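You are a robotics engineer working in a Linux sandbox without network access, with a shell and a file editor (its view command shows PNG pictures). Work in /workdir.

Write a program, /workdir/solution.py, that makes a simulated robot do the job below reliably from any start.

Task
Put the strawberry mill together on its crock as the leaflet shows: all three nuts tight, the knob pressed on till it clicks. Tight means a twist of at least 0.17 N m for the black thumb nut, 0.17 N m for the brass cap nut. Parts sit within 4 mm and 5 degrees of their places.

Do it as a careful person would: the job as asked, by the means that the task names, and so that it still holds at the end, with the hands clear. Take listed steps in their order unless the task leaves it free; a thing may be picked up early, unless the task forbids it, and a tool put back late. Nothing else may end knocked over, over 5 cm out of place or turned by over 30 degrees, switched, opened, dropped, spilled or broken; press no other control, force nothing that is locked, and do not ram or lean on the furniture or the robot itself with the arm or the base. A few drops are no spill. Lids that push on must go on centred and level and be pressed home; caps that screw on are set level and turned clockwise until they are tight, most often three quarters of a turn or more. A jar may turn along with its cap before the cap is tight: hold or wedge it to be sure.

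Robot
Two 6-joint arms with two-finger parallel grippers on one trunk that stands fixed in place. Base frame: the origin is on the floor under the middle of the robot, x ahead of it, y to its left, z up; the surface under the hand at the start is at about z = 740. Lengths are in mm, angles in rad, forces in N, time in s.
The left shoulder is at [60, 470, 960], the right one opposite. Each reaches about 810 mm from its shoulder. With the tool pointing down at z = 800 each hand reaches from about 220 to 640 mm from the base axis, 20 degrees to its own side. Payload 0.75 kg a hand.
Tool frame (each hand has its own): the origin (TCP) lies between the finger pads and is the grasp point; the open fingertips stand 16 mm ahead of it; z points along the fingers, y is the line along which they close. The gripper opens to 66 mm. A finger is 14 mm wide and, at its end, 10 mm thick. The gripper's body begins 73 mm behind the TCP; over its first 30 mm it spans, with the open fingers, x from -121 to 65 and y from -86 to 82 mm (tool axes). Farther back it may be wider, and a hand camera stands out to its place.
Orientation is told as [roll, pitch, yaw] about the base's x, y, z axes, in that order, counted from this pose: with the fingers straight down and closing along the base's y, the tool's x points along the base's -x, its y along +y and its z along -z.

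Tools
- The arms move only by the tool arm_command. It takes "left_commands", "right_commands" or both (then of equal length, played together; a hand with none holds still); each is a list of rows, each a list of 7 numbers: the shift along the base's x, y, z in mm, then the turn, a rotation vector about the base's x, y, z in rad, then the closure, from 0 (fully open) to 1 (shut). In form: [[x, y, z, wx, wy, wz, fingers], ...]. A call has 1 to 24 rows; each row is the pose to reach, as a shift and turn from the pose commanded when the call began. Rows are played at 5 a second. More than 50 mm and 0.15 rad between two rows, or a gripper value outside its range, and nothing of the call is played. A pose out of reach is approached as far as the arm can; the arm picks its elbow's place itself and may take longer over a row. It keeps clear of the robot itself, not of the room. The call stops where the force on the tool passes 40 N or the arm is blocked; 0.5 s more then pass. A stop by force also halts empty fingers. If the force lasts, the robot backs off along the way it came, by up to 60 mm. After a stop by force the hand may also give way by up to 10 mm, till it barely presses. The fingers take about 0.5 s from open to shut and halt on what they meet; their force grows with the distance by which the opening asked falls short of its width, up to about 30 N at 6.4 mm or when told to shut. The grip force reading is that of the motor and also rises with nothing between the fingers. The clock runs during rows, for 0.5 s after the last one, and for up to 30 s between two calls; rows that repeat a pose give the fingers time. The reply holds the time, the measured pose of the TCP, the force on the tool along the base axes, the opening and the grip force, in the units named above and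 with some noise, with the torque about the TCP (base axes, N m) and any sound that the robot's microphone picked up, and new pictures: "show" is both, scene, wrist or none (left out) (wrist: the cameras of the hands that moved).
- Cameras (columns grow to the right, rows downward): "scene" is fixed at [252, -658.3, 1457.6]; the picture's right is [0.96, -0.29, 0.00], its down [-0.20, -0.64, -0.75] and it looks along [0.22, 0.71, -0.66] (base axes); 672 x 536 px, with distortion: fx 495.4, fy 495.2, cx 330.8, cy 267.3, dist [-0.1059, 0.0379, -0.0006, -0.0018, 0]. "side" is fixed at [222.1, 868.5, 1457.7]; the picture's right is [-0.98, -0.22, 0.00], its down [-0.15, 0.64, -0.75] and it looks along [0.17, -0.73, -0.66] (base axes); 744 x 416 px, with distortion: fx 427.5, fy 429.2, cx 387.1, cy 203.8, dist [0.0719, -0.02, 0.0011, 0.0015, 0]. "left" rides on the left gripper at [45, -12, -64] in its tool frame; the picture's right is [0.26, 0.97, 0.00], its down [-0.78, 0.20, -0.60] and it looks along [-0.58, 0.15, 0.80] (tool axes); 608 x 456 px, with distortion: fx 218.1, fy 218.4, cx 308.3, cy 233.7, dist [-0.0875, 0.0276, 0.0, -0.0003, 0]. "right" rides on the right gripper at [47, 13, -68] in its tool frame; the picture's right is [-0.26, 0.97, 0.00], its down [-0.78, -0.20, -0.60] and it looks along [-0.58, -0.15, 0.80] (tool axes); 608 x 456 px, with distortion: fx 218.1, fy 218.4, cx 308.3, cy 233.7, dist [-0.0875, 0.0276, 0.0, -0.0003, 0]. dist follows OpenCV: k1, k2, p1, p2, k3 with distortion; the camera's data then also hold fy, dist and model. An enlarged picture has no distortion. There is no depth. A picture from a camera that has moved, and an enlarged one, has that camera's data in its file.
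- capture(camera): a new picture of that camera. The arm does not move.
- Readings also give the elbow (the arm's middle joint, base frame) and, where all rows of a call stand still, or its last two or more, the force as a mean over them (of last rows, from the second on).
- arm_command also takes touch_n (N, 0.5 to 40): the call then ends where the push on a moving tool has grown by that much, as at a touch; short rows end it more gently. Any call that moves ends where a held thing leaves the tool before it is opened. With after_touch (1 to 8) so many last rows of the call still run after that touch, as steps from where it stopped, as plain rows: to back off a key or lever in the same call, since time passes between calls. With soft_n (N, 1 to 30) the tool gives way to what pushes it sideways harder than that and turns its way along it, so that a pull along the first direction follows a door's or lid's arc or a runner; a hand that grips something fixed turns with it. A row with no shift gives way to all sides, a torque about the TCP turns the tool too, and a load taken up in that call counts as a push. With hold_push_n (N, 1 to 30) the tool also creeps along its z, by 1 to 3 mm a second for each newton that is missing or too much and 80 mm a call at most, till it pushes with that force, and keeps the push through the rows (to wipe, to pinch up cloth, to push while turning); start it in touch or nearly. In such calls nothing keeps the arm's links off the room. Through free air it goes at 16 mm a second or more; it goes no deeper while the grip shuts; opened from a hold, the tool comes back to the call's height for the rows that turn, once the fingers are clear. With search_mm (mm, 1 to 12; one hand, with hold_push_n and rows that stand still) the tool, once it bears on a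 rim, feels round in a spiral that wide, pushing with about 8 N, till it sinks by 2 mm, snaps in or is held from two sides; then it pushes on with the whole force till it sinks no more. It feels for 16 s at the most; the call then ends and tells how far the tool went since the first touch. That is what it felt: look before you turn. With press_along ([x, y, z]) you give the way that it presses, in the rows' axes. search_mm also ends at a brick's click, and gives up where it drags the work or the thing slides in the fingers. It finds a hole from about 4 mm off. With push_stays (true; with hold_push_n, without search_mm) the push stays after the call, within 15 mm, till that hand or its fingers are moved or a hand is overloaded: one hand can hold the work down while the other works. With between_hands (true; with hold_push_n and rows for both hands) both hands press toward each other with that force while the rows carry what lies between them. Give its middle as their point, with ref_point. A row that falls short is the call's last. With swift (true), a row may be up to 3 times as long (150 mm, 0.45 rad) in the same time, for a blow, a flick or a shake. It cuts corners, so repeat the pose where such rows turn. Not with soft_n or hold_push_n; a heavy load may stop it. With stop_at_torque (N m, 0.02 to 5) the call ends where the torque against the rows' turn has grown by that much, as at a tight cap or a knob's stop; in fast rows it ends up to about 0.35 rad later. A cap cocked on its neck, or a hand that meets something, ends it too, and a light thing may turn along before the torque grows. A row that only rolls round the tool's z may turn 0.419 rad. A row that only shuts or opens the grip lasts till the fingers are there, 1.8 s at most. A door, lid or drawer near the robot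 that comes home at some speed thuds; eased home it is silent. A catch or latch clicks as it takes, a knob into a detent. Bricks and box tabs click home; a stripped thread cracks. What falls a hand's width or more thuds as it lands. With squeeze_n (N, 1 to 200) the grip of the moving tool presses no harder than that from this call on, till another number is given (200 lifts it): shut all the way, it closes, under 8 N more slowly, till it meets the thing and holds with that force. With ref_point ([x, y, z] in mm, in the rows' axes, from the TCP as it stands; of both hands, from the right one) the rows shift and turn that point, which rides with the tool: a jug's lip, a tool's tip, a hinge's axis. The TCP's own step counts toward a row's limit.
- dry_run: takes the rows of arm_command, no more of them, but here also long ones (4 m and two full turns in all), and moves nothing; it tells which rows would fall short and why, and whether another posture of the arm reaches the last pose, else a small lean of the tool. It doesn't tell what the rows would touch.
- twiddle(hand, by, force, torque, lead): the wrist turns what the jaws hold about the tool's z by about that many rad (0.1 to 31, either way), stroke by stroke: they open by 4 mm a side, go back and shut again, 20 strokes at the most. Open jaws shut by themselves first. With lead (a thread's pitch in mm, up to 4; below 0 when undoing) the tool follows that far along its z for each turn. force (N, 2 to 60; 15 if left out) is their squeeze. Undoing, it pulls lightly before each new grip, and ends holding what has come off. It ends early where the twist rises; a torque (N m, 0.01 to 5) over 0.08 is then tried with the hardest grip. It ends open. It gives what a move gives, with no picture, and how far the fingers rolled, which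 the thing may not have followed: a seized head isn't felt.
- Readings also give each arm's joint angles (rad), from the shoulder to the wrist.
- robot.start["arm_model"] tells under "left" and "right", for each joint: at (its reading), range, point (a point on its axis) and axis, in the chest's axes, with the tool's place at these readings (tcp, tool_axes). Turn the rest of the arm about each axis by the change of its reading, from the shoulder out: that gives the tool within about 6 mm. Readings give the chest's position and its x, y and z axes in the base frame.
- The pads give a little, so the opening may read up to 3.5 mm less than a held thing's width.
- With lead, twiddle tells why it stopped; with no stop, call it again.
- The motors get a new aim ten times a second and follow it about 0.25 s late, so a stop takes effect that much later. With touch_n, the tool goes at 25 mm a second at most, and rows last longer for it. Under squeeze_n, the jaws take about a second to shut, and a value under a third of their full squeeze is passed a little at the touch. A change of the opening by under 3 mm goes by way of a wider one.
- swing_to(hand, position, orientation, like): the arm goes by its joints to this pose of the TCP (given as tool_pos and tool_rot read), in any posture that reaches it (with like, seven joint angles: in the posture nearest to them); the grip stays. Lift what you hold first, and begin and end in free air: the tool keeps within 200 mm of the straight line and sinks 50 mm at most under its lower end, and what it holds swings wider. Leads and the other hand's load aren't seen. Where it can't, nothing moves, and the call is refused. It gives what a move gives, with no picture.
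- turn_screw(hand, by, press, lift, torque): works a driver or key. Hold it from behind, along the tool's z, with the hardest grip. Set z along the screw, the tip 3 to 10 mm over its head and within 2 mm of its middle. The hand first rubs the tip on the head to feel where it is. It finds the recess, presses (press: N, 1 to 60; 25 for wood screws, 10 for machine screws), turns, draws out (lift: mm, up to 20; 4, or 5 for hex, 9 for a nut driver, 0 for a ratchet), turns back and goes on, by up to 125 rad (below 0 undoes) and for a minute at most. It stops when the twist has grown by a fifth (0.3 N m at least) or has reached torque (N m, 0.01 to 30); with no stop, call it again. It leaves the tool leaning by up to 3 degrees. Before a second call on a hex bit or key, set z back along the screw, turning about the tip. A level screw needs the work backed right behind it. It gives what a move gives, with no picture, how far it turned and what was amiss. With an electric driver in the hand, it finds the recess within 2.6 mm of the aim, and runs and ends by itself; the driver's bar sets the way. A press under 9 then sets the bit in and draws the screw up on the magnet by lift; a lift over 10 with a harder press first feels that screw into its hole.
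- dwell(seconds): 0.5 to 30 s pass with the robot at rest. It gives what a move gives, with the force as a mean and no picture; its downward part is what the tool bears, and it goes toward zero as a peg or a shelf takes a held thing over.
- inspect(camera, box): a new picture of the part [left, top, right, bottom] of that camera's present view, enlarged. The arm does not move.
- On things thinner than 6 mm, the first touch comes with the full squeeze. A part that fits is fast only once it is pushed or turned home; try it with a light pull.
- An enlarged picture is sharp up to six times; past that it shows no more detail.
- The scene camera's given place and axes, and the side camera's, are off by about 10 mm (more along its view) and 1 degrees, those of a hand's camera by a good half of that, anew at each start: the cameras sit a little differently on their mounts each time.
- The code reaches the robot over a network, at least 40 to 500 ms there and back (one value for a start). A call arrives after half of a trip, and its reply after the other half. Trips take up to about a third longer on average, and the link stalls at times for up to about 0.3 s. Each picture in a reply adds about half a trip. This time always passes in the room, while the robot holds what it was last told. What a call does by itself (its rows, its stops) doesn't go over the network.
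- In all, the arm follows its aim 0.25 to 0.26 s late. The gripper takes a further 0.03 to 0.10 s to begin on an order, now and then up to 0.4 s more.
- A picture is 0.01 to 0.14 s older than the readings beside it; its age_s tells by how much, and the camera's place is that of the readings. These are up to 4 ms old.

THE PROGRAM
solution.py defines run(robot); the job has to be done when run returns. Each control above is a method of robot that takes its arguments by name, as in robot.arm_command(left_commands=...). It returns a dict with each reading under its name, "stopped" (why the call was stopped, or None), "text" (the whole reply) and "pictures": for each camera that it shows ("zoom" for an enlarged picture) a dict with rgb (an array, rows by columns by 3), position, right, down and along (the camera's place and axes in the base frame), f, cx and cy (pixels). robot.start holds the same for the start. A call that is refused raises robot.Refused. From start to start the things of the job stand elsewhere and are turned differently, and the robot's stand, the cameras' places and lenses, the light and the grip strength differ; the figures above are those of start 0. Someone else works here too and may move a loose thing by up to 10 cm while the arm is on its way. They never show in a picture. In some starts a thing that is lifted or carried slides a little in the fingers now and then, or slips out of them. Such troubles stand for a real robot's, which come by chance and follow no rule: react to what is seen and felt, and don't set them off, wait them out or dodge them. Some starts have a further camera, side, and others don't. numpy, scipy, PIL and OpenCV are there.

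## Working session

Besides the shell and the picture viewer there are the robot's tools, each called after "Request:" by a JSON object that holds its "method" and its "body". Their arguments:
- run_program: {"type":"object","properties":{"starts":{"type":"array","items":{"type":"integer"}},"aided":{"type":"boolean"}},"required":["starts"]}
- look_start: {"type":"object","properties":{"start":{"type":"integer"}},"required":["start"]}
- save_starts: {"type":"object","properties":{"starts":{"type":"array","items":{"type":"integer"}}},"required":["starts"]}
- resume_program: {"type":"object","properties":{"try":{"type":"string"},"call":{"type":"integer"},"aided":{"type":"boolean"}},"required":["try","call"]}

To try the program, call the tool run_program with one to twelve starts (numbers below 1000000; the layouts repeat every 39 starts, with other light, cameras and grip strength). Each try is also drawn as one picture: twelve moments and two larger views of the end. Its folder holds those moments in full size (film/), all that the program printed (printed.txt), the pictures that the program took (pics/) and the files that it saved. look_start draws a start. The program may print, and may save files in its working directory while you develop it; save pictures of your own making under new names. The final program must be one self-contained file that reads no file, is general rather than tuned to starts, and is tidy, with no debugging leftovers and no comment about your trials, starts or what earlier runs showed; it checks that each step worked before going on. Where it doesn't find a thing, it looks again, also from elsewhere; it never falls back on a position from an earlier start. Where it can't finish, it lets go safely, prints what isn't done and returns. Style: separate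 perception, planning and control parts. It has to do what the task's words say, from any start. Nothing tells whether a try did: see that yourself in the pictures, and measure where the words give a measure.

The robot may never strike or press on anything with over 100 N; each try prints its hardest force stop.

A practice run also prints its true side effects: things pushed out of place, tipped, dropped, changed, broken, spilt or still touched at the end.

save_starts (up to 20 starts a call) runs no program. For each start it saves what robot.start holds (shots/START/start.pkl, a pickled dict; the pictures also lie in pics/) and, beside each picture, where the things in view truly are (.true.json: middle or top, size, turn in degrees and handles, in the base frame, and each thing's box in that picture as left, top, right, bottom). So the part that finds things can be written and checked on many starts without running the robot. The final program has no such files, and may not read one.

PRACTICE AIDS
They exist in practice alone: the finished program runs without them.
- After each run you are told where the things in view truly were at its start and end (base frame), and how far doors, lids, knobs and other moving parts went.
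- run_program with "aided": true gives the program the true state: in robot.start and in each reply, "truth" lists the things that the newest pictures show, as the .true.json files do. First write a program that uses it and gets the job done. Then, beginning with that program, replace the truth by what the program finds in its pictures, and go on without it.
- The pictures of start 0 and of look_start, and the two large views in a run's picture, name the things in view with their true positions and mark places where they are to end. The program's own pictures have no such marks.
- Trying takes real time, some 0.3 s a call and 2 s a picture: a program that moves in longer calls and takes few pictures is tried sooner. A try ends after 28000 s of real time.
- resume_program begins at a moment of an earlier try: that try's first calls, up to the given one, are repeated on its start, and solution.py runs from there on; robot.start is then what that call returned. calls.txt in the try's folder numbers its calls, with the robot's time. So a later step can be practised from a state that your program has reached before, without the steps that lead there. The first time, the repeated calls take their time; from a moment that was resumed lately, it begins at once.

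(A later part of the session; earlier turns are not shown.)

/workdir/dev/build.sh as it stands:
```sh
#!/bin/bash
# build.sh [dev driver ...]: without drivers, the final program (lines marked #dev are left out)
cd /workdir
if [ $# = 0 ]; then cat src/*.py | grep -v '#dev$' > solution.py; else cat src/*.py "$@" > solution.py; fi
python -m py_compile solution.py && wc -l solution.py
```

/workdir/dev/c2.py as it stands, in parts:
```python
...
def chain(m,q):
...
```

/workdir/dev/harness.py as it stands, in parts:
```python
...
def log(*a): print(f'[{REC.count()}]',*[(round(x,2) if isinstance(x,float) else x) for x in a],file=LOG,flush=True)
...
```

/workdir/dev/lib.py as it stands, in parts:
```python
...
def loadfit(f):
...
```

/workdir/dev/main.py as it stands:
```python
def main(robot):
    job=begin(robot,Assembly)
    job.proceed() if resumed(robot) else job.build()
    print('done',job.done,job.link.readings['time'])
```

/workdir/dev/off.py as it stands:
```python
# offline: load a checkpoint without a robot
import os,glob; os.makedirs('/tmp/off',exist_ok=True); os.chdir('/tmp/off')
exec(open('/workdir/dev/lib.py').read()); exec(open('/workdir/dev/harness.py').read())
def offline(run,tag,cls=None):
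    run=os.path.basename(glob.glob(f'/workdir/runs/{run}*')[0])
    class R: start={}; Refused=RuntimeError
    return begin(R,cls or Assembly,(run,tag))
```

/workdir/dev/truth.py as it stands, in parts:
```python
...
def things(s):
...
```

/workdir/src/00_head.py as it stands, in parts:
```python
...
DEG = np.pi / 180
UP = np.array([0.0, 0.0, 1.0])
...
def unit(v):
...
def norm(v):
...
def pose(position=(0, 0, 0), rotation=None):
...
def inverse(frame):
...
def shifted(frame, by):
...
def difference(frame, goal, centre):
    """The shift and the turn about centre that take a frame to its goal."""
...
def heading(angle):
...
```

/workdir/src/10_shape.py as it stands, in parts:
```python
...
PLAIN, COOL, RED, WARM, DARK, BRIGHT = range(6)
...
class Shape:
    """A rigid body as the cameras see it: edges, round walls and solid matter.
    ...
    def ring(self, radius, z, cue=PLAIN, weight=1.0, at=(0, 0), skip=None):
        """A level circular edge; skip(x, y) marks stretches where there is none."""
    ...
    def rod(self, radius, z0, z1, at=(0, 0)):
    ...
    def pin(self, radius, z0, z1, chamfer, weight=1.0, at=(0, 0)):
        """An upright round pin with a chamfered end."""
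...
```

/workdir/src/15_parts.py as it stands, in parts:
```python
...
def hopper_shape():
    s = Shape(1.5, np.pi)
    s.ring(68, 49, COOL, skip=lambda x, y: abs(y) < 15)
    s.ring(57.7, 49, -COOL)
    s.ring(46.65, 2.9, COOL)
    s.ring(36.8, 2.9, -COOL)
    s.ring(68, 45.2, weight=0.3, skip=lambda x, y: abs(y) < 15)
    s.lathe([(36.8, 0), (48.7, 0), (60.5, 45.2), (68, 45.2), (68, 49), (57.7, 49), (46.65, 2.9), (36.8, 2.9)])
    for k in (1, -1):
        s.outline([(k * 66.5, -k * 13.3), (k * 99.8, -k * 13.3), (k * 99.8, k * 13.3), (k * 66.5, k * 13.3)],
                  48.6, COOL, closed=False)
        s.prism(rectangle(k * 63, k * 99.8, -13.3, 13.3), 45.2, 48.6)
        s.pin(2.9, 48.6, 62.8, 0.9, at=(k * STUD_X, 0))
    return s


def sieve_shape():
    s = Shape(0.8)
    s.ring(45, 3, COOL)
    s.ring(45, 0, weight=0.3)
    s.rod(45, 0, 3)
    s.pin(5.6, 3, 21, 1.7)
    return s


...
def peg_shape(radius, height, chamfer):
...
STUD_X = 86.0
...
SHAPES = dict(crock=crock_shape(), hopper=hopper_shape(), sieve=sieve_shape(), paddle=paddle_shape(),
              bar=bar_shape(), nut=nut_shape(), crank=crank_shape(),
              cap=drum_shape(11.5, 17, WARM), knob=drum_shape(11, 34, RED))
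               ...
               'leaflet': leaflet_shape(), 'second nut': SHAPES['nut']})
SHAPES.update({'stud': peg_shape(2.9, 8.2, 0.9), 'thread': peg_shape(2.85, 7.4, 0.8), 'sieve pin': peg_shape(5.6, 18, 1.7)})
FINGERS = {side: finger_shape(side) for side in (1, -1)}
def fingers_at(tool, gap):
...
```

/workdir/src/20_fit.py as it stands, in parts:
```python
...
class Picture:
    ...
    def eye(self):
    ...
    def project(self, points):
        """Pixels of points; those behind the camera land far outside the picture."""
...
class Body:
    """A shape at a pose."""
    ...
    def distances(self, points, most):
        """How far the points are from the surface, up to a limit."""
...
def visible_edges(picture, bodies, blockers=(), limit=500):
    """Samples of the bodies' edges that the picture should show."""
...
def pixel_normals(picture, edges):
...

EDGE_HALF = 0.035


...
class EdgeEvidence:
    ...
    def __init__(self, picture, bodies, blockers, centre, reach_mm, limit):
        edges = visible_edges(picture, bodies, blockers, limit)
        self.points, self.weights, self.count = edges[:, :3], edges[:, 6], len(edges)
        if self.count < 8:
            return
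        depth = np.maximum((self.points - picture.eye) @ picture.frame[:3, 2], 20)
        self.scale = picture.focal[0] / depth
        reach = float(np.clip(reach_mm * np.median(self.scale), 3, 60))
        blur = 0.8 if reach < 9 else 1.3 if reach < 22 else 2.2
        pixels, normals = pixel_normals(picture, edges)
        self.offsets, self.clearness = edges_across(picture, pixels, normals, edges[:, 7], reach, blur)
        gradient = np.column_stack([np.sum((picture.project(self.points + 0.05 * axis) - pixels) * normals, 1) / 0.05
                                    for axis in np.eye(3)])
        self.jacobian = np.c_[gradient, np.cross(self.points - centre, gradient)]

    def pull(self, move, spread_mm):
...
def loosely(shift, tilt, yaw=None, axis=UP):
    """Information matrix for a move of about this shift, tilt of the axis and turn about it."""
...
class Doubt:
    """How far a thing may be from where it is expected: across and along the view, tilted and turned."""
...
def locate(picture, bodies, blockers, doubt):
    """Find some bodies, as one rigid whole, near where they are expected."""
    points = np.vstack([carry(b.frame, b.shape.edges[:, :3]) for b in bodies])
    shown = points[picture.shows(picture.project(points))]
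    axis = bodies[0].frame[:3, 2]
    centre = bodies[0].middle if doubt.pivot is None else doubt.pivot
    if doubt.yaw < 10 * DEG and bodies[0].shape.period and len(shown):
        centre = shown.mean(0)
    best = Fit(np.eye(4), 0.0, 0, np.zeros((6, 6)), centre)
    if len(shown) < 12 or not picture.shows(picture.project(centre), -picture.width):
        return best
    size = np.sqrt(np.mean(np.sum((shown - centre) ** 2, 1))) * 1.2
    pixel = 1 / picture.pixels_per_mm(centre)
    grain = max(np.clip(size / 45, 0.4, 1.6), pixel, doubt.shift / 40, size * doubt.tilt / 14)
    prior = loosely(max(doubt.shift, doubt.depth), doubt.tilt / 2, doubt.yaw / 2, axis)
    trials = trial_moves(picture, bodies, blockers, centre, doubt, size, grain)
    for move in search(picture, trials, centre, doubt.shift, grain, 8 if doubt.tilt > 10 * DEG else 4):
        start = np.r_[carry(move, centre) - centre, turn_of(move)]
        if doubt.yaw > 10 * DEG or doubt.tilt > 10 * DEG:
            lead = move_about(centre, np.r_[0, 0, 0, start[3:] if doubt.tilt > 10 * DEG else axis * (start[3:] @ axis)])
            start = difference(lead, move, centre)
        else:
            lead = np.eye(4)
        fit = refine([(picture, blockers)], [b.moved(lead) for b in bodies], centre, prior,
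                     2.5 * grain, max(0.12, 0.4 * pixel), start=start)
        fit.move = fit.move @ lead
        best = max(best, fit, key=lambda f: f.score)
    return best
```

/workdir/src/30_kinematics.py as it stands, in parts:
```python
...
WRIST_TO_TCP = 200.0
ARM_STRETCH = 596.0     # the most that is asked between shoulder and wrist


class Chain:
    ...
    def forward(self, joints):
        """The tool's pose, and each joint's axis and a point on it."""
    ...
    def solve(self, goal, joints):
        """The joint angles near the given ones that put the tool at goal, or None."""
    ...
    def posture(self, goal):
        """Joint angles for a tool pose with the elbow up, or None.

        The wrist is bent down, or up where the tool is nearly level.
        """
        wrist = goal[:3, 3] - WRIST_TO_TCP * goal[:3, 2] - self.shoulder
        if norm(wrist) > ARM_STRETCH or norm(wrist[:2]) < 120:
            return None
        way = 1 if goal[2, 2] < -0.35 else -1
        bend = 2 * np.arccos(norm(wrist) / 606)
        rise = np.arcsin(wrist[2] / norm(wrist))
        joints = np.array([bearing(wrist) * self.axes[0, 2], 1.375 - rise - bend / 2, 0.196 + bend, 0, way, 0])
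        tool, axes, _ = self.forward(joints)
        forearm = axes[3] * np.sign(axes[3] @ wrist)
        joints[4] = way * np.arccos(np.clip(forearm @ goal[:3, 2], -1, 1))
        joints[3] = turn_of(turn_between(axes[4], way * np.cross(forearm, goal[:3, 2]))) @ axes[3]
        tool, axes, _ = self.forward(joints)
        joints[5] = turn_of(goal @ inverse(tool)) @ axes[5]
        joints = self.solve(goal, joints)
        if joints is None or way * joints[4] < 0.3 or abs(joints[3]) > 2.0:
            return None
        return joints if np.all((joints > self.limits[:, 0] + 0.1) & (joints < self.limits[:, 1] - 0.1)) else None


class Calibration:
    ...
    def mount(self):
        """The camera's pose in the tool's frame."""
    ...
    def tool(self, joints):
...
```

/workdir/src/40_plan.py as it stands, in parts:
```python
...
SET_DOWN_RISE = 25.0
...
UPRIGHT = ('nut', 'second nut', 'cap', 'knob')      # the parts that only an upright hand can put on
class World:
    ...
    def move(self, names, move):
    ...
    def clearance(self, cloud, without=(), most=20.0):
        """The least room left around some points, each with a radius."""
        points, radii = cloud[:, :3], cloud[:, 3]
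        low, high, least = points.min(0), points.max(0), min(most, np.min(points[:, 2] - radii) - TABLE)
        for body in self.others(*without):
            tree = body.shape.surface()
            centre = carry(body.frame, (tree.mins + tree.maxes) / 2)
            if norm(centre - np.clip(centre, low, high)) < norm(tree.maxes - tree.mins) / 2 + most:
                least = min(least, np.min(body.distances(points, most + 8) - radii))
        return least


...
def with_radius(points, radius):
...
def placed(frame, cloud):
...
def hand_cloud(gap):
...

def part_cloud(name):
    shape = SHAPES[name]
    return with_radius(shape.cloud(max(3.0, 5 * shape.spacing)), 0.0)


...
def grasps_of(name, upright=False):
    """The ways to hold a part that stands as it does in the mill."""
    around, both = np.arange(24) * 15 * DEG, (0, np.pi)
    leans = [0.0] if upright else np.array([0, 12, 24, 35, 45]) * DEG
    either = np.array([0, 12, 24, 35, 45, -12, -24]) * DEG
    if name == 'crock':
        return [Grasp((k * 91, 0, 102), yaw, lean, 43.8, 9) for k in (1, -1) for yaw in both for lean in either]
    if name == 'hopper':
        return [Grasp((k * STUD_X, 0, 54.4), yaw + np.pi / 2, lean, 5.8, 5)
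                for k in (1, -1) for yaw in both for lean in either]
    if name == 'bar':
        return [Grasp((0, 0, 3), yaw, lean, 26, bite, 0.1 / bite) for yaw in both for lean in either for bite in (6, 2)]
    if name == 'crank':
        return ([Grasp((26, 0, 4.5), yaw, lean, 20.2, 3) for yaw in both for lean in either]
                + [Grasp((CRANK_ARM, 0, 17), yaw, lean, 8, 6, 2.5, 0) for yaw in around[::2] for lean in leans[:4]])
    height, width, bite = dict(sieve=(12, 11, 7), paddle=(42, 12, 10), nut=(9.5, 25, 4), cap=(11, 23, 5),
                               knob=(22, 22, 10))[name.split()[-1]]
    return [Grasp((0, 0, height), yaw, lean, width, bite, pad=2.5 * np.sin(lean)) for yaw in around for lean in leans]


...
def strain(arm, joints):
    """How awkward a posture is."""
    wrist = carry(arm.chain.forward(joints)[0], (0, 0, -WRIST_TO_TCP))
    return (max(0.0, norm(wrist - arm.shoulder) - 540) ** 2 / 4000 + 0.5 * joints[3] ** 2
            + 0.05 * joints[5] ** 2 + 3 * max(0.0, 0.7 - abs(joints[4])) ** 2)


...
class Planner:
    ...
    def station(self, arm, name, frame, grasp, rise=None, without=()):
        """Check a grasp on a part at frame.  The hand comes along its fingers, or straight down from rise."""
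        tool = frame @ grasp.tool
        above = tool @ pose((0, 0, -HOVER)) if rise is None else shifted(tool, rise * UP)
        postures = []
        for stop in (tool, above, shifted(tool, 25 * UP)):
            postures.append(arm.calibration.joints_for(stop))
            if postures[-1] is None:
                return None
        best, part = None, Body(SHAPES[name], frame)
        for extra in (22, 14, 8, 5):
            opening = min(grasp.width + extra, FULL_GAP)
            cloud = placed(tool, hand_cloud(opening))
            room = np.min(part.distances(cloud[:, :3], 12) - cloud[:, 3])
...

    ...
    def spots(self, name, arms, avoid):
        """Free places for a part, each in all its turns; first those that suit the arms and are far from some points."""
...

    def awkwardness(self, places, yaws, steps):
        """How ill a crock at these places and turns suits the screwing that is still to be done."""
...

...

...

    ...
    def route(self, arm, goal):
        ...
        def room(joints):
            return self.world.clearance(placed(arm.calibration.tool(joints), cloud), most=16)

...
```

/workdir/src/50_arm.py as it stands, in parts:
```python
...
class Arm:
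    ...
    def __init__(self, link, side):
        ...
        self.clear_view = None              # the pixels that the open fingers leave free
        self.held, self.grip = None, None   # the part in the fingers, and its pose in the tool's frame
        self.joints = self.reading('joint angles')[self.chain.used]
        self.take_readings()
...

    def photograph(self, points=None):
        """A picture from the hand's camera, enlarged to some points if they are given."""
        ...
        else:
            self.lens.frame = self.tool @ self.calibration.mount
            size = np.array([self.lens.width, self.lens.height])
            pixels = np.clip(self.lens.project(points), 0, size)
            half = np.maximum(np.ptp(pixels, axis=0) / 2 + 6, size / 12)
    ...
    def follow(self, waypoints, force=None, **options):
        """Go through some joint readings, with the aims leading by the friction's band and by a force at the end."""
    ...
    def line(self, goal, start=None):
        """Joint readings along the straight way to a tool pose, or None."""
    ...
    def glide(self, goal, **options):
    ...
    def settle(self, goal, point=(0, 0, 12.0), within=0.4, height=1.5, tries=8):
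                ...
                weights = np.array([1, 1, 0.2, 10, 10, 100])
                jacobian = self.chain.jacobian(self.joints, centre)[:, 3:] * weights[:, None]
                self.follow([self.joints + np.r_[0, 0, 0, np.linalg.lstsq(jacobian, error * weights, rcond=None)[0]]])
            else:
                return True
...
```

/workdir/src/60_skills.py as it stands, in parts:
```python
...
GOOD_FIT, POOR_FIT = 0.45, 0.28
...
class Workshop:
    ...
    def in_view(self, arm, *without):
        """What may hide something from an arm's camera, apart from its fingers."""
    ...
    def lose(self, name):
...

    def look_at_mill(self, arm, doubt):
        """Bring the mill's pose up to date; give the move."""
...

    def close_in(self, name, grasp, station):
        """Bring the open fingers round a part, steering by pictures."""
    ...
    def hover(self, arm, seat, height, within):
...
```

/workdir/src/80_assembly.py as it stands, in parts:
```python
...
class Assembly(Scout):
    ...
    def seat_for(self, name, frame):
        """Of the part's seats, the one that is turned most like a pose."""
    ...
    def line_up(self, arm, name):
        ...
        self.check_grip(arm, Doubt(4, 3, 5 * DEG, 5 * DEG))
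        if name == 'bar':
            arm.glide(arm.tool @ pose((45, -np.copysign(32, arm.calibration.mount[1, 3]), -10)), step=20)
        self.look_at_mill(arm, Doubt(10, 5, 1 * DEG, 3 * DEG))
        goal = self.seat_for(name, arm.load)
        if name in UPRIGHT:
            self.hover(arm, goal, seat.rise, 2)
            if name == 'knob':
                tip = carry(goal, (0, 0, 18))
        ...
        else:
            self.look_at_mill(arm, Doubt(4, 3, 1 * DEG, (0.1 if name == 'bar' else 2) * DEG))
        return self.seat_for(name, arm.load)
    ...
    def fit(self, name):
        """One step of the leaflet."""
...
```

```bash
cd /workdir; cat dev/worlds.py dev/p1.py; python - <<'E'
s=open('src/30_kinematics.py').read()
s=s.replace("""way * joints[4] < 0.3 or abs(joints[3]) > 2.0:
            return None
        return joints if np.all((joints > self.limits[:, 0] + 0.1) & (joints < self.limits[:, 1] - 0.1)) else None""","""way * joints[4] < 0.15 or abs(joints[3]) > 2.0:
            return None
        return joints if np.all(np.abs(joints - self.limits.mean(1)) < np.ptp(self.limits, axis=1) / 2 - JOINT_MARGIN) else None""")
s=s.replace("""ARM_STRETCH = 596.0     # the most that is asked between shoulder and wrist
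""","""ARM_STRETCH = 596.0     # the most that is asked between shoulder and wrist
JOINT_MARGIN = np.array([0.1, 0.02, 0.1, 0.1, 0.1, 0.1])
""")
open('src/30_kinematics.py','w').write(s)
s=open('src/40_plan.py').read()
s=s.replace("np.array([0, 12, 24, 35, 45]) * DEG","np.array([0, 12, 24, 35, 43, 50]) * DEG")
s=s.replace("for yaw in around[::2] for lean in leans[:4]])","for yaw in around for lean in leans])")
s=s.replace("""+ 3 * max(0.0, 0.7 - abs(joints[4])) ** 2)""","""+ 3 * max(0.0, 0.7 - abs(joints[4])) ** 2 + 12 * max(0.0, joints[1] - 1.1))""")
s=s.replace("""def part_cloud(name):""","""def forearm_cloud(arm, joints):
    elbow, _, wrist = arm.chain.forward(joints)[2][2:5]
    return with_radius(wrist + np.outer(np.arange(0, 200, 25), unit(elbow - wrist)), 38.0)


def part_cloud(name):""")
s=s.replace("""        best, part = None, Body(SHAPES[name], frame)
""","""        if self.world.clearance(forearm_cloud(arm, postures[0]), [name]) < 5:
            return None
        best, part = None, Body(SHAPES[name], frame)
""")
s=s.replace("""self.world.clearance(placed(arm.calibration.tool(joints), cloud), most=16)""","""self.world.clearance(np.vstack([placed(arm.calibration.tool(joints), cloud), forearm_cloud(arm, joints)]), most=16)""")
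s=s.replace("body.distances(points, most + 8) - radii))","body.distances(points, most + radii.max()) - radii))")
s=s.replace("norm(tree.maxes - tree.mins) / 2 + most:","norm(tree.maxes - tree.mins) / 2 + most + radii.max():")
open('src/40_plan.py','w').write(s)
E
cat > dev/q3.py <<'E'
exec(open('/workdir/dev/off.py').read())
j=offline('034_start14','nut'); a=j.arms[1]; print(a.chain.forward(a.joints)[2].round(), a.tool[:3,3]-200*a.tool[:3,2])
E
python dev/q3.py
```

```text
exec(open('/workdir/dev/off.py').read()); exec(open('/workdir/dev/truth.py').read())
def true_world(s,W=None):
    W=W or World(); W.things={}; nuts=0; T=things(s)
    for t in T:
        if t['name'] in NAMES:
            n=NAMES[t['name']]
            if n=='nut': n=['nut','second nut'][nuts]; nuts+=1
            W.put(n,true_frame(t))
    return W
exec(open('/workdir/dev/worlds.py').read())
job=offline('031_start4','cal'); W=job.world; PL=job.planner
for A in job.arms: A.calibration.errors[:]=0
ORDER=['hopper','sieve','paddle','bar','nut','second nut','crank','cap','knob']
_log=log
def log(*a): pass
for s in map(int,sys.argv[1:]):
    true_world(s,W); t=time.process_time()
    if 'right tray' not in W.things: print(s,'no tray'); continue
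    fx=W.frame('right tray')[0,3]-210; W.table=np.array([[-1,0,fx],[0,-1,W.frame('right tray')[1,3]-200],[0,1,-800.],[1,0,-1000]])
    C=W.frame('crock'); out=f'{s} n{len(W.things)} front {fx:.0f} crock {C[:2,3].round()} {yaw_of(C)/DEG:.0f}'
    for k in range(4):
        r=PL.workplace(ORDER,['crock'])
        if r is None: break
        G,blk=r; out+=f' -> {G[:2,3]} {yaw_of(G)/DEG:.0f}'
        for n in blk:
            T=PL.aside(n,PL.nearest(G[:3,3]),np.linspace(W.frame('crock')[:3,3],G[:3,3],8))
            out+=f' [{n} {T and (T.arm.side[0],round(float(T.cost),1))}]'
            if T: W.put(n,T.goal)
        T=PL.drag(G,['crock'])
        if T is None: out+=' NODRAG'; break
        out+=f' {T.arm.side[0]}{T.grasp.lean/DEG:.0f} c{T.cost:.1f}'; W.put('crock',T.goal)
    C=W.frame('crock'); sh=np.array([a.shoulder[:2] for a in job.arms]); d=lambda p:np.linalg.norm(p-sh,axis=1).min().round()
    print(out,'| awk %.1f'%PL.awkwardness(C[:2,3],yaw_of(C),ORDER),d(C[:2,3]),d(carry(C,(86,0,0))[:2]),d(carry(C,(-86,0,0))[:2]),'t%.0f'%(time.process_time()-t),flush=True)
[[  60. -470.  912.]
 [  60. -470.  960.]
 [ 244. -337. 1165.]
 [ 404. -222. 1133.]
 [ 484. -164. 1116.]
 [ 486. -165. 1011.]] [ 483.7  -164.82 1117.47]
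```

```bash
cd /workdir; dev/build.sh dev/harness.py dev/main.py
```

```text
2630 solution.py
```

Request:
{"method": "resume_program", "body": {"try": "034_start14", "call": 292, "aided": true}}

```text
start 14: the program ran to its end; ended at 536 s after 19 calls; force stops 0; side effects: bm nut0 is still touched; picture: runs/035_start14/film.png
truly, at the start (base frame, mm): stoneware crock middle [556.0, -97.0, 795.0], turned 0.0 degrees; mill hopper middle [640.0, 313.0, 775.0], turned 150.0 degrees; sieve disc middle [437.0, 307.0, 754.0], turned -122.0 degrees; mill paddle middle [416.0, 92.0, 773.0], turned -134.0 degrees; red bridge bar middle [555.0, -305.0, 759.0], turned 0.0 degrees; mill crank middle [474.0, -370.0, 757.0], turned -83.0 degrees; black thumb nut middle [562.0, -405.0, 751.0], turned -120.0 degrees; black thumb nut middle [694.0, -126.0, 747.0], turned 9.0 degrees; brass cap nut middle [485.0, -519.0, 748.0], turned -62.0 degrees; red crank knob middle [746.0, -375.0, 757.0], turned 162.0 degrees; teal t-shirt middle [614.0, 780.0, 742.0]; yellow crank tray middle [555.0, -355.0, 748.0], turned -90.0 degrees; yellow hopper tray middle [548.0, 292.0, 749.0], turned -90.0 degrees
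truly, at the end (base frame, mm): stoneware crock middle [407.0, -139.0, 795.0], turned -20.0 degrees; mill hopper middle [409.0, -139.0, 831.0], turned 160.0 degrees; sieve disc middle [411.0, -139.0, 813.0], turned 180.0 degrees; mill paddle middle [411.0, -139.0, 839.0], turned 172.0 degrees; red bridge bar middle [411.0, -138.0, 860.0], turned -20.0 degrees; mill crank middle [474.0, -370.0, 757.0], turned -83.0 degrees; black thumb nut middle [492.0, -164.0, 910.0], turned 74.0 degrees; black thumb nut middle [694.0, -126.0, 747.0], turned 9.0 degrees; brass cap nut middle [485.0, -519.0, 748.0], turned -62.0 degrees; red crank knob middle [746.0, -375.0, 757.0], turned 162.0 degrees; yellow crank tray middle [555.0, -355.0, 748.0], turned -90.0 degrees; mill leaflet middle [840.0, -74.0, 873.0], turned -86.0 degrees; yellow hopper tray middle [547.0, 292.0, 749.0], turned -90.0 degrees
resumed ('034_start14', 'bar') 1.0
311 <run_path>.Setback: the place for the nut is not to be seen
```

Request:
{"method": "run_program", "body": {"starts": [0,3,14], "aided": true}}

```text
start 0: the program ran to its end; ended at 462 s after 223 calls; force stops 0; side effects: none; picture: runs/036_start0/film.png
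truly, at the start (base frame, mm): stoneware crock middle [507.0, 45.0, 795.0], turned 165.0 degrees; mill hopper middle [552.0, 467.0, 775.0], turned -95.0 degrees; sieve disc middle [369.0, 451.0, 754.0], turned 96.0 degrees; mill paddle middle [322.0, 53.0, 773.0], turned -3.0 degrees; red bridge bar middle [434.0, -213.0, 759.0], turned -1.0 degrees; mill crank middle [425.0, -318.0, 757.0], turned -93.0 degrees; black thumb nut middle [344.0, -103.0, 747.0], turned -62.0 degrees; black thumb nut middle [404.0, -167.0, 751.0], turned 153.0 degrees; brass cap nut middle [337.0, -21.0, 748.0], turned 6.0 degrees; red crank knob middle [462.0, -93.0, 757.0], turned -96.0 degrees; yellow hopper tray middle [459.0, 405.0, 749.0], turned -84.0 degrees; yellow crank tray middle [433.0, -263.0, 748.0], turned -91.0 degrees
truly, at the end (base frame, mm): stoneware crock middle [421.0, 194.0, 795.0], turned -165.0 degrees; mill hopper middle [420.0, 194.0, 831.0], turned -165.0 degrees; sieve disc middle [418.0, 193.0, 813.0], turned 23.0 degrees; mill paddle middle [322.0, 53.0, 773.0], turned -3.0 degrees; red bridge bar middle [434.0, -213.0, 759.0], turned -1.0 degrees; mill crank middle [425.0, -318.0, 757.0], turned -93.0 degrees; black thumb nut middle [344.0, -103.0, 747.0], turned -62.0 degrees; black thumb nut middle [404.0, -167.0, 751.0], turned 153.0 degrees; brass cap nut middle [337.0, -21.0, 748.0], turned 6.0 degrees; red crank knob middle [462.0, -93.0, 757.0], turned -96.0 degrees; yellow crank tray middle [433.0, -263.0, 748.0], turned -91.0 degrees; yellow hopper tray middle [459.0, 405.0, 749.0], turned -84.0 degrees
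223 <run_path>.Setback: the sieve is not to be found

start 3: the program ran to its end; ended at 513 s after 271 calls; force stops 0; side effects: none; picture: runs/036_start3/film.png
truly, at the start (base frame, mm): stoneware crock middle [402.0, -48.0, 795.0], turned 46.0 degrees; mill hopper middle [502.0, 350.0, 775.0], turned -91.0 degrees; sieve disc middle [348.0, 408.0, 754.0], turned 89.0 degrees; mill paddle middle [444.0, 152.0, 773.0], turned 88.0 degrees; red bridge bar middle [455.0, -255.0, 759.0], turned 0.0 degrees; mill crank middle [473.0, -213.0, 764.0], turned 1.0 degrees; black thumb nut middle [498.0, -462.0, 747.0], turned 139.0 degrees; black thumb nut middle [324.0, -240.0, 751.0], turned 155.0 degrees; brass cap nut middle [639.0, -236.0, 748.0], turned 140.0 degrees; red crank knob middle [642.0, -453.0, 757.0], turned -43.0 degrees; yellow crank tray middle [455.0, -305.0, 748.0], turned -90.0 degrees; yellow hopper tray middle [432.0, 352.0, 749.0], turned -91.0 degrees
truly, at the end (base frame, mm): stoneware crock middle [329.0, -94.0, 795.0], turned -14.0 degrees; mill hopper middle [330.0, -95.0, 831.0], turned 166.0 degrees; sieve disc middle [332.0, -96.0, 813.0], turned -87.0 degrees; mill paddle middle [444.0, 152.0, 773.0], turned 88.0 degrees; red bridge bar middle [455.0, -255.0, 759.0], turned 0.0 degrees; mill crank middle [473.0, -213.0, 764.0], turned 1.0 degrees; black thumb nut middle [498.0, -462.0, 747.0], turned 139.0 degrees; black thumb nut middle [324.0, -240.0, 751.0], turned 155.0 degrees; brass cap nut middle [639.0, -236.0, 748.0], turned 140.0 degrees; red crank knob middle [642.0, -453.0, 757.0], turned -43.0 degrees; yellow crank tray middle [455.0, -305.0, 748.0], turned -90.0 degrees; yellow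 hopper tray middle [432.0, 352.0, 749.0], turned -91.0 degrees
271 <run_path>.Setback: the sieve is not to be found

start 14: the program ran to its end; ended at 320 s after 136 calls; force stops 0; side effects: bm hopper is still touched; bm hopper does not stay where it was left; picture: runs/036_start14/film.png
truly, at the start (base frame, mm): stoneware crock middle [556.0, -97.0, 795.0], turned 0.0 degrees; mill hopper middle [640.0, 313.0, 775.0], turned 150.0 degrees; sieve disc middle [437.0, 307.0, 754.0], turned -122.0 degrees; mill paddle middle [416.0, 92.0, 773.0], turned -134.0 degrees; red bridge bar middle [555.0, -305.0, 759.0], turned 0.0 degrees; mill crank middle [474.0, -370.0, 757.0], turned -83.0 degrees; black thumb nut middle [562.0, -405.0, 751.0], turned -120.0 degrees; black thumb nut middle [694.0, -126.0, 747.0], turned 9.0 degrees; brass cap nut middle [485.0, -519.0, 748.0], turned -62.0 degrees; red crank knob middle [746.0, -375.0, 757.0], turned 162.0 degrees; teal t-shirt middle [614.0, 780.0, 742.0]; yellow crank tray middle [555.0, -355.0, 748.0], turned -90.0 degrees; yellow hopper tray middle [548.0, 292.0, 749.0], turned -90.0 degrees
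truly, at the end (base frame, mm): stoneware crock middle [405.0, -141.0, 795.0], turned -21.0 degrees; mill hopper middle [405.0, -140.0, 894.0], turned 159.0 degrees; sieve disc middle [437.0, 307.0, 754.0], turned -122.0 degrees; mill paddle middle [416.0, 92.0, 773.0], turned -134.0 degrees; red bridge bar middle [555.0, -305.0, 759.0], turned 0.0 degrees; mill crank middle [474.0, -370.0, 757.0], turned -83.0 degrees; black thumb nut middle [562.0, -405.0, 751.0], turned -120.0 degrees; black thumb nut middle [694.0, -126.0, 747.0], turned 9.0 degrees; brass cap nut middle [485.0, -519.0, 748.0], turned -62.0 degrees; red crank knob middle [746.0, -375.0, 757.0], turned 162.0 degrees; yellow crank tray middle [555.0, -355.0, 748.0], turned -90.0 degrees
136 <run_path>.Setback: the crock is not where it was
```

```bash
cd /workdir; for r in runs/036_*; do echo $r; grep "checkpoint\|SETBACK\|lowered\|first turn\|SOUND" $r/log.txt | grep -v "checkpoint on_" | cut -c1-110; done
```

```text
runs/036_start0
[75] checkpoint map t 213.2 cpu 56
[100] checkpoint towed_hop t 256.3 cpu 58
[130] lowered hopper -0.44
[136] checkpoint hop t 309.0 cpu 63
[158] lowered sieve -0.31
[164] SETBACK sieve the sieve does not sit right
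[167] SETBACK sieve the sieve is not where it was
[223] SETBACK sieve the sieve is not to be found
runs/036_start14
[86] checkpoint map t 244.5 cpu 81
[113] checkpoint towed_hop t 284.1 cpu 83
[136] SETBACK hopper the crock is not where it was
runs/036_start3
[113] checkpoint map t 271.3 cpu 73
[138] checkpoint towed_hop t 304.4 cpu 76
[163] lowered hopper 0.65
[169] checkpoint hop t 350.2 cpu 80
[204] lowered sieve 0.42
[210] SETBACK sieve the sieve does not sit right
[214] SETBACK sieve the sieve is not where it was
[271] SETBACK sieve the sieve is not to be found
```

```bash
cd /workdir; grep -B3 "seated sieve" runs/036_start[03]/log.txt | cut -c1-200; grep -B8 SETBACK runs/036_start14/log.txt | cut -c1-150;  grep misfits runs/036*/log.txt; python - <<'E'
import cv2,glob,numpy as np
f=sorted(glob.glob('runs/036_start14/fit013[4-6]*.jpg'))[-3:]+glob.glob('runs/036_start0/fit0164*.jpg')[:1]+glob.glob('runs/036_start3/fit0210*.jpg')[:1]
print(f)
ims=[cv2.resize(cv2.imread(x),(456,342)) for x in f]+[np.zeros((342,456,3),np.uint8)]*6
cv2.imwrite('view/a.png',np.vstack([np.hstack(ims[:3]),np.hstack(ims[3:6])]))
E
```

```text
runs/036_start0/log.txt-[158] lowered sieve -0.31
runs/036_start0/log.txt-[163] locate hopper 0.44 400 [-0.8 -0.5 -0.   0.1  0.1  0. ] 0.44
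runs/036_start0/log.txt-[164] locate sieve pin 0.49 337 [-5.1  2.4 10.1  0.1 -0.   0. ] 0.09
runs/036_start0/log.txt:[164] seated sieve 0.44 0.49 [-3.64 -4.25 10.13] 0.0 -0.0 [('sieve', [418.0, 193.0, 813.0], 23.0, 0, [803.0, 824.0])]
--
runs/036_start3/log.txt-[204] lowered sieve 0.42
runs/036_start3/log.txt-[209] locate hopper 0.46 400 [ 1.1 -0.7  0.  -0.5 -0.4  0.1] 0.42
runs/036_start3/log.txt-[210] locate sieve pin 0.56 380 [-1.4  4.   9.7  0.1  0.1  0. ] 0.1
runs/036_start3/log.txt:[210] seated sieve 0.46 0.56 [ 1.3  -3.88  9.79] 0.0 -0.0 [('sieve', [332.0, -96.0, 813.0], -87.0, 0, [803.0, 824.0])]
[128] at 0 [-0.5  0.3 -1.8 -0.   0.2  0. ]
[129] shut 4.9 5.8
[131] locate hopper 0.67 400 [ 0.3  2.  -3.   0.8  0.7  1.3] 0.38
[131] grip 5.0 [-24.12 -84.51  66.24] [ 1.7 -1.3]
[134] locate hopper 0.49 400 [-0.7  0.2 -0.8 -0.1  0.4 -0. ] 0.41
[134] grip 5.0 [-23.55 -84.06  66.79] [-0.1  1. ]
[135] locate crock 0.0 0 [0. 0. 0. 0. 0. 0.] 0.02
[136] locate crock 0.07 147 [-11.9  30.4 -25.7  -0.1   0.1  14. ] 0.19
[136] SETBACK hopper the crock is not where it was
runs/036_start0/log.txt:[60] misfits [1, 1, 0, 1, 0, 0, 1, 4, 1, 3, 2, 1, 1, 1] {'crock': ('crock', 0), 'hopper': ('hopper', 2), 'bar': ('bar', 9)}
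runs/036_start14/log.txt:[71] misfits [2, 1, 1, 3, 2, 4, 3, 1, 1, 0, 1, 0, 0, 1] {'crock': ('crock', 0), 'hopper': ('hopper', 2), 'bar': ('bar', 9)}
runs/036_start3/log.txt:[60] misfits [0, 0, 0, 0, 0, 1, 1, 0, 0, 1, 1, 1, 0, 1] {'crock': ('crock', 0), 'hopper': ('hopper', 2), 'bar': ('bar', 9)}
['runs/036_start14/fit0134_hopper.jpg', 'runs/036_start14/fit0135_crock.jpg', 'runs/036_start14/fit0136_crock.jpg', 'runs/036_start0/fit0164_sieve pin.jpg', 'runs/036_start3/fit0210_sieve pin.jpg']
```

View /workdir/view/a.png

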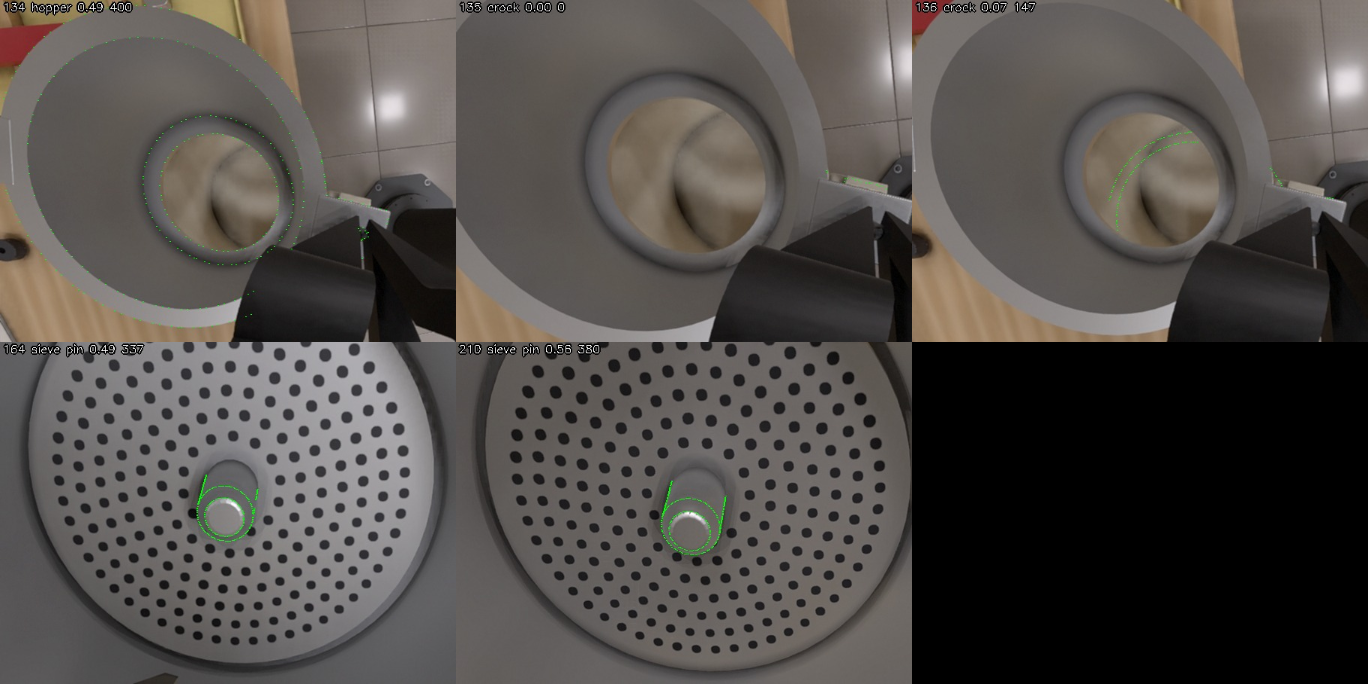

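```bash
cd /workdir; python - <<'E'
s=open('src/20_fit.py').read()
s=s.replace("""    prior = loosely(max(doubt.shift, doubt.depth), doubt.tilt / 2, doubt.yaw / 2, axis)
""","""    prior = loosely(doubt.shift, doubt.tilt / 2, doubt.yaw / 2, axis)
    sight = unit(centre - picture.eye)
    prior[:3, :3] += np.outer(sight, sight) * ((2 / doubt.depth) ** 2 - doubt.shift ** -2.0)
""")
s=s.replace("""        gradient = np.column_stack([np.sum((picture.project(self.points + 0.05 * axis) - pixels) * normals, 1) / 0.05
                                    for axis in np.eye(3)])
        self.jacobian = np.c_[gradient, np.cross(self.points - centre, gradient)]
""","""        self.jacobian = edge_jacobian(picture, edges, centre)
""")
s=s.replace("""EDGE_HALF = 0.035
""",'''def edge_jacobian(picture, edges, centre):
    """How far each edge moves across itself in the picture with a shift and a turn about centre."""
    pixels, normals = pixel_normals(picture, edges)
    gradient = np.column_stack([np.sum((picture.project(edges[:, :3] + 0.05 * axis) - pixels) * normals, 1) / 0.05
                                for axis in np.eye(3)])
    return np.c_[gradient, np.cross(edges[:, :3] - centre, gradient)]


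def vagueness(picture, bodies, blockers):
    """How ill a picture would tell where the ends of the mill's ears are, in mm."""
    edges, centre = visible_edges(picture, bodies, blockers, 2000), bodies[0].middle
    jacobian = edge_jacobian(picture, edges, centre)
    spread = np.linalg.inv(jacobian.T @ jacobian / 10 + loosely(5, 1 * DEG, 3 * DEG))
    return float(np.sqrt(np.diag(spread) @ (1, 1, 1, 0, 0, STUD_X ** 2)))


EDGE_HALF = 0.035
''')
open('src/20_fit.py','w').write(s)
s=open('src/15_parts.py').read()
s=s.replace("s.pin(5.6, 3, 21, 1.7)","s.pin(6, 3, 21, 1.8)").replace("peg_shape(5.6, 18, 1.7)","peg_shape(6, 18, 1.8)").replace("peg_shape(2.9, 8.2, 0.9)","peg_shape(3, 8.2, 0.9)").replace("s.pin(2.9, 48.6","s.pin(3, 48.6")
open('src/15_parts.py','w').write(s)
E
cat > dev/s2.py <<'E'
exec(open('/workdir/dev/lib.py').read())
def sv(R,r,c):
    s = Shape(0.8); s.ring(R, 3, COOL); s.ring(R, 0, weight=0.3); s.rod(R, 0, 3); s.pin(r, 3, 21, c); return s
D=[loadfit(f) for r in('036_start0','036_start3','032_start14') for f in sorted(glob.glob(f'/workdir/runs/{r}/fit*_sieve.pkl'))]
D=[d for d in D if d['score']>.5 and (d['move']@d['B'][0].frame)[2,3]<750][:10]; print(len(D))
for R,r,c in[(45,5.6,2),(45,6,1.8),(44,6,1.8),(44.5,6,1.8),(44,5.8,1.6),(44,6,1.5),(44,6,2.1)]:
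    S=sv(R,r,c); o=[]
    for d in D:
        F=d['move']@d['B'][0].frame; f=locate(d['p'],[Body(S,F)],d['K'],Doubt(4,5,2*DEG)); o.append((f.score,(f.move@F)[2,3]))
    print(R,r,c,np.mean(o,0),np.array(o)[:,1].round(1))
for f in glob.glob('/workdir/runs/036_start[03]/fit*pin.pkl')+glob.glob('/workdir/runs/03[45]_start14/fit*stud.pkl'):
    d=loadfit(f); fit=locate(d['p'],d['B'],d['K'],d['D']); print(f[-28:],round(d['score'],2),round(fit.score,2),difference(np.eye(4),fit.move,d['B'][0].middle)[:3])
for f in ['036_start14/fit0135_crock','032_start14/fit0124_crock','032_start14/fit0134_crock','032_start14/fit0078_crock','034_start14/fit0269_hopper','034_start14/fit0273_hopper','032_start14/fit0192_hopper']:
    d=loadfit(f'/workdir/runs/{f}.pkl'); p=d['p']; z=p.focal[0]/218; p.focal=np.array([218.,218]); p.centre=np.array([308.,233]); p.width,p.height=608,456
    t=time.process_time(); print(f,round(d['score'],2),round(vagueness(p,d['B'],d['K']),2),round(time.process_time()-t,3))
E
python dev/s2.py
```

```text
10
45 5.6 2 [  0.71 743.29] [743.5 743.4 742.8 743.7 743.8 743.8 743.7 743.3 742.8 741.9]
45 6 1.8 [  0.73 743.22] [743.4 743.3 742.7 743.5 743.8 743.8 743.6 743.3 742.8 741.8]
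44 6 1.8 [  0.71 746.37] [748.  746.5 745.1 747.9 746.3 745.5 748.1 746.6 745.2 744.4]
44.5 6 1.8 [  0.72 744.81] [745.7 745.  744.  745.8 745.  744.7 745.8 745.  744.  743.1]
44 5.8 1.6 [  0.71 746.36] [748.  746.5 745.1 748.  746.3 745.5 748.1 746.6 745.2 744.4]
44 6 1.5 [  0.7 746.4] [748.1 746.5 745.1 748.1 746.3 745.5 748.2 746.6 745.3 744.4]
44 6 2.1 [  0.72 746.34] [748.  746.5 745.1 747.9 746.2 745.5 747.9 746.6 745.2 744.4]
start3/fit0210_sieve pin.pkl 0.56 0.49 [ 0.89 -0.5   0.3 ]
start0/fit0164_sieve pin.pkl 0.49 0.48 [-1.52 -0.38 -0.5 ]
035_start14/fit0311_stud.pkl 0.3 0.3 [-3.81  0.38  1.75]
035_start14/fit0308_stud.pkl 0.31 0.31 [ 1.73 -2.01  0.58]
034_start14/fit0313_stud.pkl 0.7 0.68 [ 0.01 -1.34 -0.7 ]
034_start14/fit0316_stud.pkl 0.65 0.63 [ 0.12 -0.81 -0.2 ]
036_start14/fit0135_crock 0.0 6.42 0.008
032_start14/fit0124_crock 0.51 5.93 0.009
032_start14/fit0134_crock 0.34 4.35 0.006
032_start14/fit0078_crock 0.54 0.5 0.009
034_start14/fit0269_hopper 0.54 0.65 0.057
034_start14/fit0273_hopper 0.43 0.63 0.016
032_start14/fit0192_hopper 0.73 0.4 0.013
```

```bash
cd /workdir; python - <<'E'
s=open('src/15_parts.py').read()
s=s.replace("s.ring(45, 3, COOL)\n    s.ring(45, 0, weight=0.3)\n    s.rod(45, 0, 3)","s.ring(44.8, 3, COOL)\n    s.ring(44.8, 0, weight=0.3)\n    s.rod(44.8, 0, 3)")
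open('src/15_parts.py','w').write(s)

s=open('src/50_arm.py').read()
s=s.replace("""        self.held, self.grip = None, None   # the part in the fingers, and its pose in the tool's frame
""","""        self.held, self.grip = None, None   # the part in the fingers, and its pose in the tool's frame
""")
s=s.replace('''    def photograph(self, points=None):''','''    def lens_at(self, tool):
        """The hand's camera at a pose of the tool, to tell what it would see."""
        self.lens.frame = tool @ self.calibration.mount
        return self.lens

    def photograph(self, points=None):''')
s=s.replace("""            self.lens.frame = self.tool @ self.calibration.mount
            size = np.array([self.lens.width, self.lens.height])
            pixels = np.clip(self.lens.project(points), 0, size)""","""            size = np.array([self.lens.width, self.lens.height])
            pixels = np.clip(self.lens_at(self.tool).project(points), 0, size)""")
s=s.replace("""                jacobian = self.chain.jacobian(self.joints, centre)[:, 3:] * weights[:, None]
                self.follow([self.joints + np.r_[0, 0, 0, np.linalg.lstsq(jacobian, error * weights, rcond=None)[0]]])""",
"""                jacobian = self.chain.jacobian(self.joints, centre)[:, 3:] * weights[:, None]
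                change = np.linalg.solve(jacobian.T @ jacobian + 10 ** 2 * np.eye(3), jacobian.T @ (error * weights))
                self.follow([self.joints + np.r_[0, 0, 0, change]])""")
open('src/50_arm.py','w').write(s)

s=open('src/40_plan.py').read()
s=s.replace('''    def awkwardness(self''','''    def resting_place(self, arm, avoid):
        """A pose on the table and a station at which an arm can put down what it holds, or None."""
        grasp = copy.copy(grasps_of(arm.held)[0])
        grasp.tool, grasp.width = inverse(arm.grip), arm.gap + 1
        for frames in itertools.islice(self.spots(arm.held, [(arm, 3)], avoid), 30):
            places = [(frame, self.station(arm, arm.held, frame, grasp, SET_DOWN_RISE)) for frame in frames]
            if any(station for _, station in places):
                return min((place for place in places if place[1]), key=lambda place: place[1].cost)
        return None

    def awkwardness(self''')
s+='''
    def vantage(self, arm, bodies, blockers):
        """A tool pose nearby from which the held part leaves the camera a good view of some bodies."""
        cloud = np.vstack([hand_cloud(arm.gap), placed(arm.grip, part_cloud(arm.held))])
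        room, best = min(self.world.clearance(placed(arm.tool, cloud)), 10), (np.inf, arm.tool)
        for aside, count, up in ((0, 1, 0), (35, 8, 10), (65, 8, 30)):
            for way in np.arange(count) * 2 * np.pi / count:
                tool = shifted(arm.tool, aside * heading(way) + up * UP)
                if aside and (not arm.line(tool) or self.world.clearance(placed(tool, cloud)) < room):
                    continue
                held = [Body(SHAPES[arm.held], shifted(tool @ arm.grip, 4 * heading(k * np.pi / 2))) for k in range(4)]
                blur = vagueness(arm.lens_at(tool), bodies, fingers_at(tool, arm.gap) + held + blockers)
                best = min(best, (blur + aside / 300, tool), key=lambda found: found[0])
            if best[0] < 0.9:
                break
        log('vantage', best[0], (best[1] - arm.tool)[:3, 3].round())  #dev
        return best[1]
'''
open('src/40_plan.py','w').write(s)

s=open('src/60_skills.py').read()
a=s.index("    def look_at_mill"); b=s.index("    def close_in")
s=s[:a]+'''    def mill_in_view(self, arm):
        """The mill's large parts, which tell its pose, and what may hide them."""
        names = [name for name in self.mill if name in ('hopper', 'bar')] or ['crock']
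        return [self.world.things[name] for name in names], self.in_view(arm, *names)

    def look_at_mill(self, arm, doubt):
        """Bring the mill's pose up to date, from aside if a held part is in the way."""
        if arm.held:
            bodies, blockers = self.mill_in_view(arm)
            arm.glide(self.planner.vantage(arm, bodies, blockers[1:]), step=20)
        bodies, blockers = self.mill_in_view(arm)
        fit = self.sight(arm, bodies, doubt, blockers)
        if fit.score < POOR_FIT + 0.05:
            fit = max(fit, self.sight(arm, bodies, Doubt(25, 8, 1.5 * DEG, 12 * DEG), blockers), key=lambda f: f.score)
        if fit.score < POOR_FIT:
            self.lose('crock')
        self.world.move(self.mill, fit.move)

    def glance_at_mill(self, arm):
        """Correct the mill's place by what little of it shows from here."""
        bodies, blockers = self.mill_in_view(arm)
        fit = self.sight(arm, bodies, Doubt(3, 2, 0.7 * DEG, 0.1 * DEG), blockers)
        if fit.score > POOR_FIT + 0.05 and fit.count > 100:
            self.world.move(self.mill, fit.move)

'''+s[b:]
open('src/60_skills.py','w').write(s)

s=open('src/80_assembly.py').read()
s=s.replace("""        if name == 'bar':
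            arm.glide(arm.tool @ pose((45, -np.copysign(32, arm.calibration.mount[1, 3]), -10)), step=20)
""","")
s=s.replace("self.look_at_mill(arm, Doubt(4, 3, 1 * DEG, (0.1 if name == 'bar' else 2) * DEG))","self.glance_at_mill(arm)")
s=s.replace("""        goal = self.seat_for(name, arm.load)
        if name in UPRIGHT:
            self.hover(arm, goal, seat.rise, 2)
""","""        goal = self.seat_for(name, arm.load)
        self.hover(arm, goal, seat.rise, 2)
        if name in UPRIGHT:
""")
open('src/80_assembly.py','w').write(s)
E
dev/build.sh dev/harness.py dev/main.py
```

```text
2689 solution.py
```

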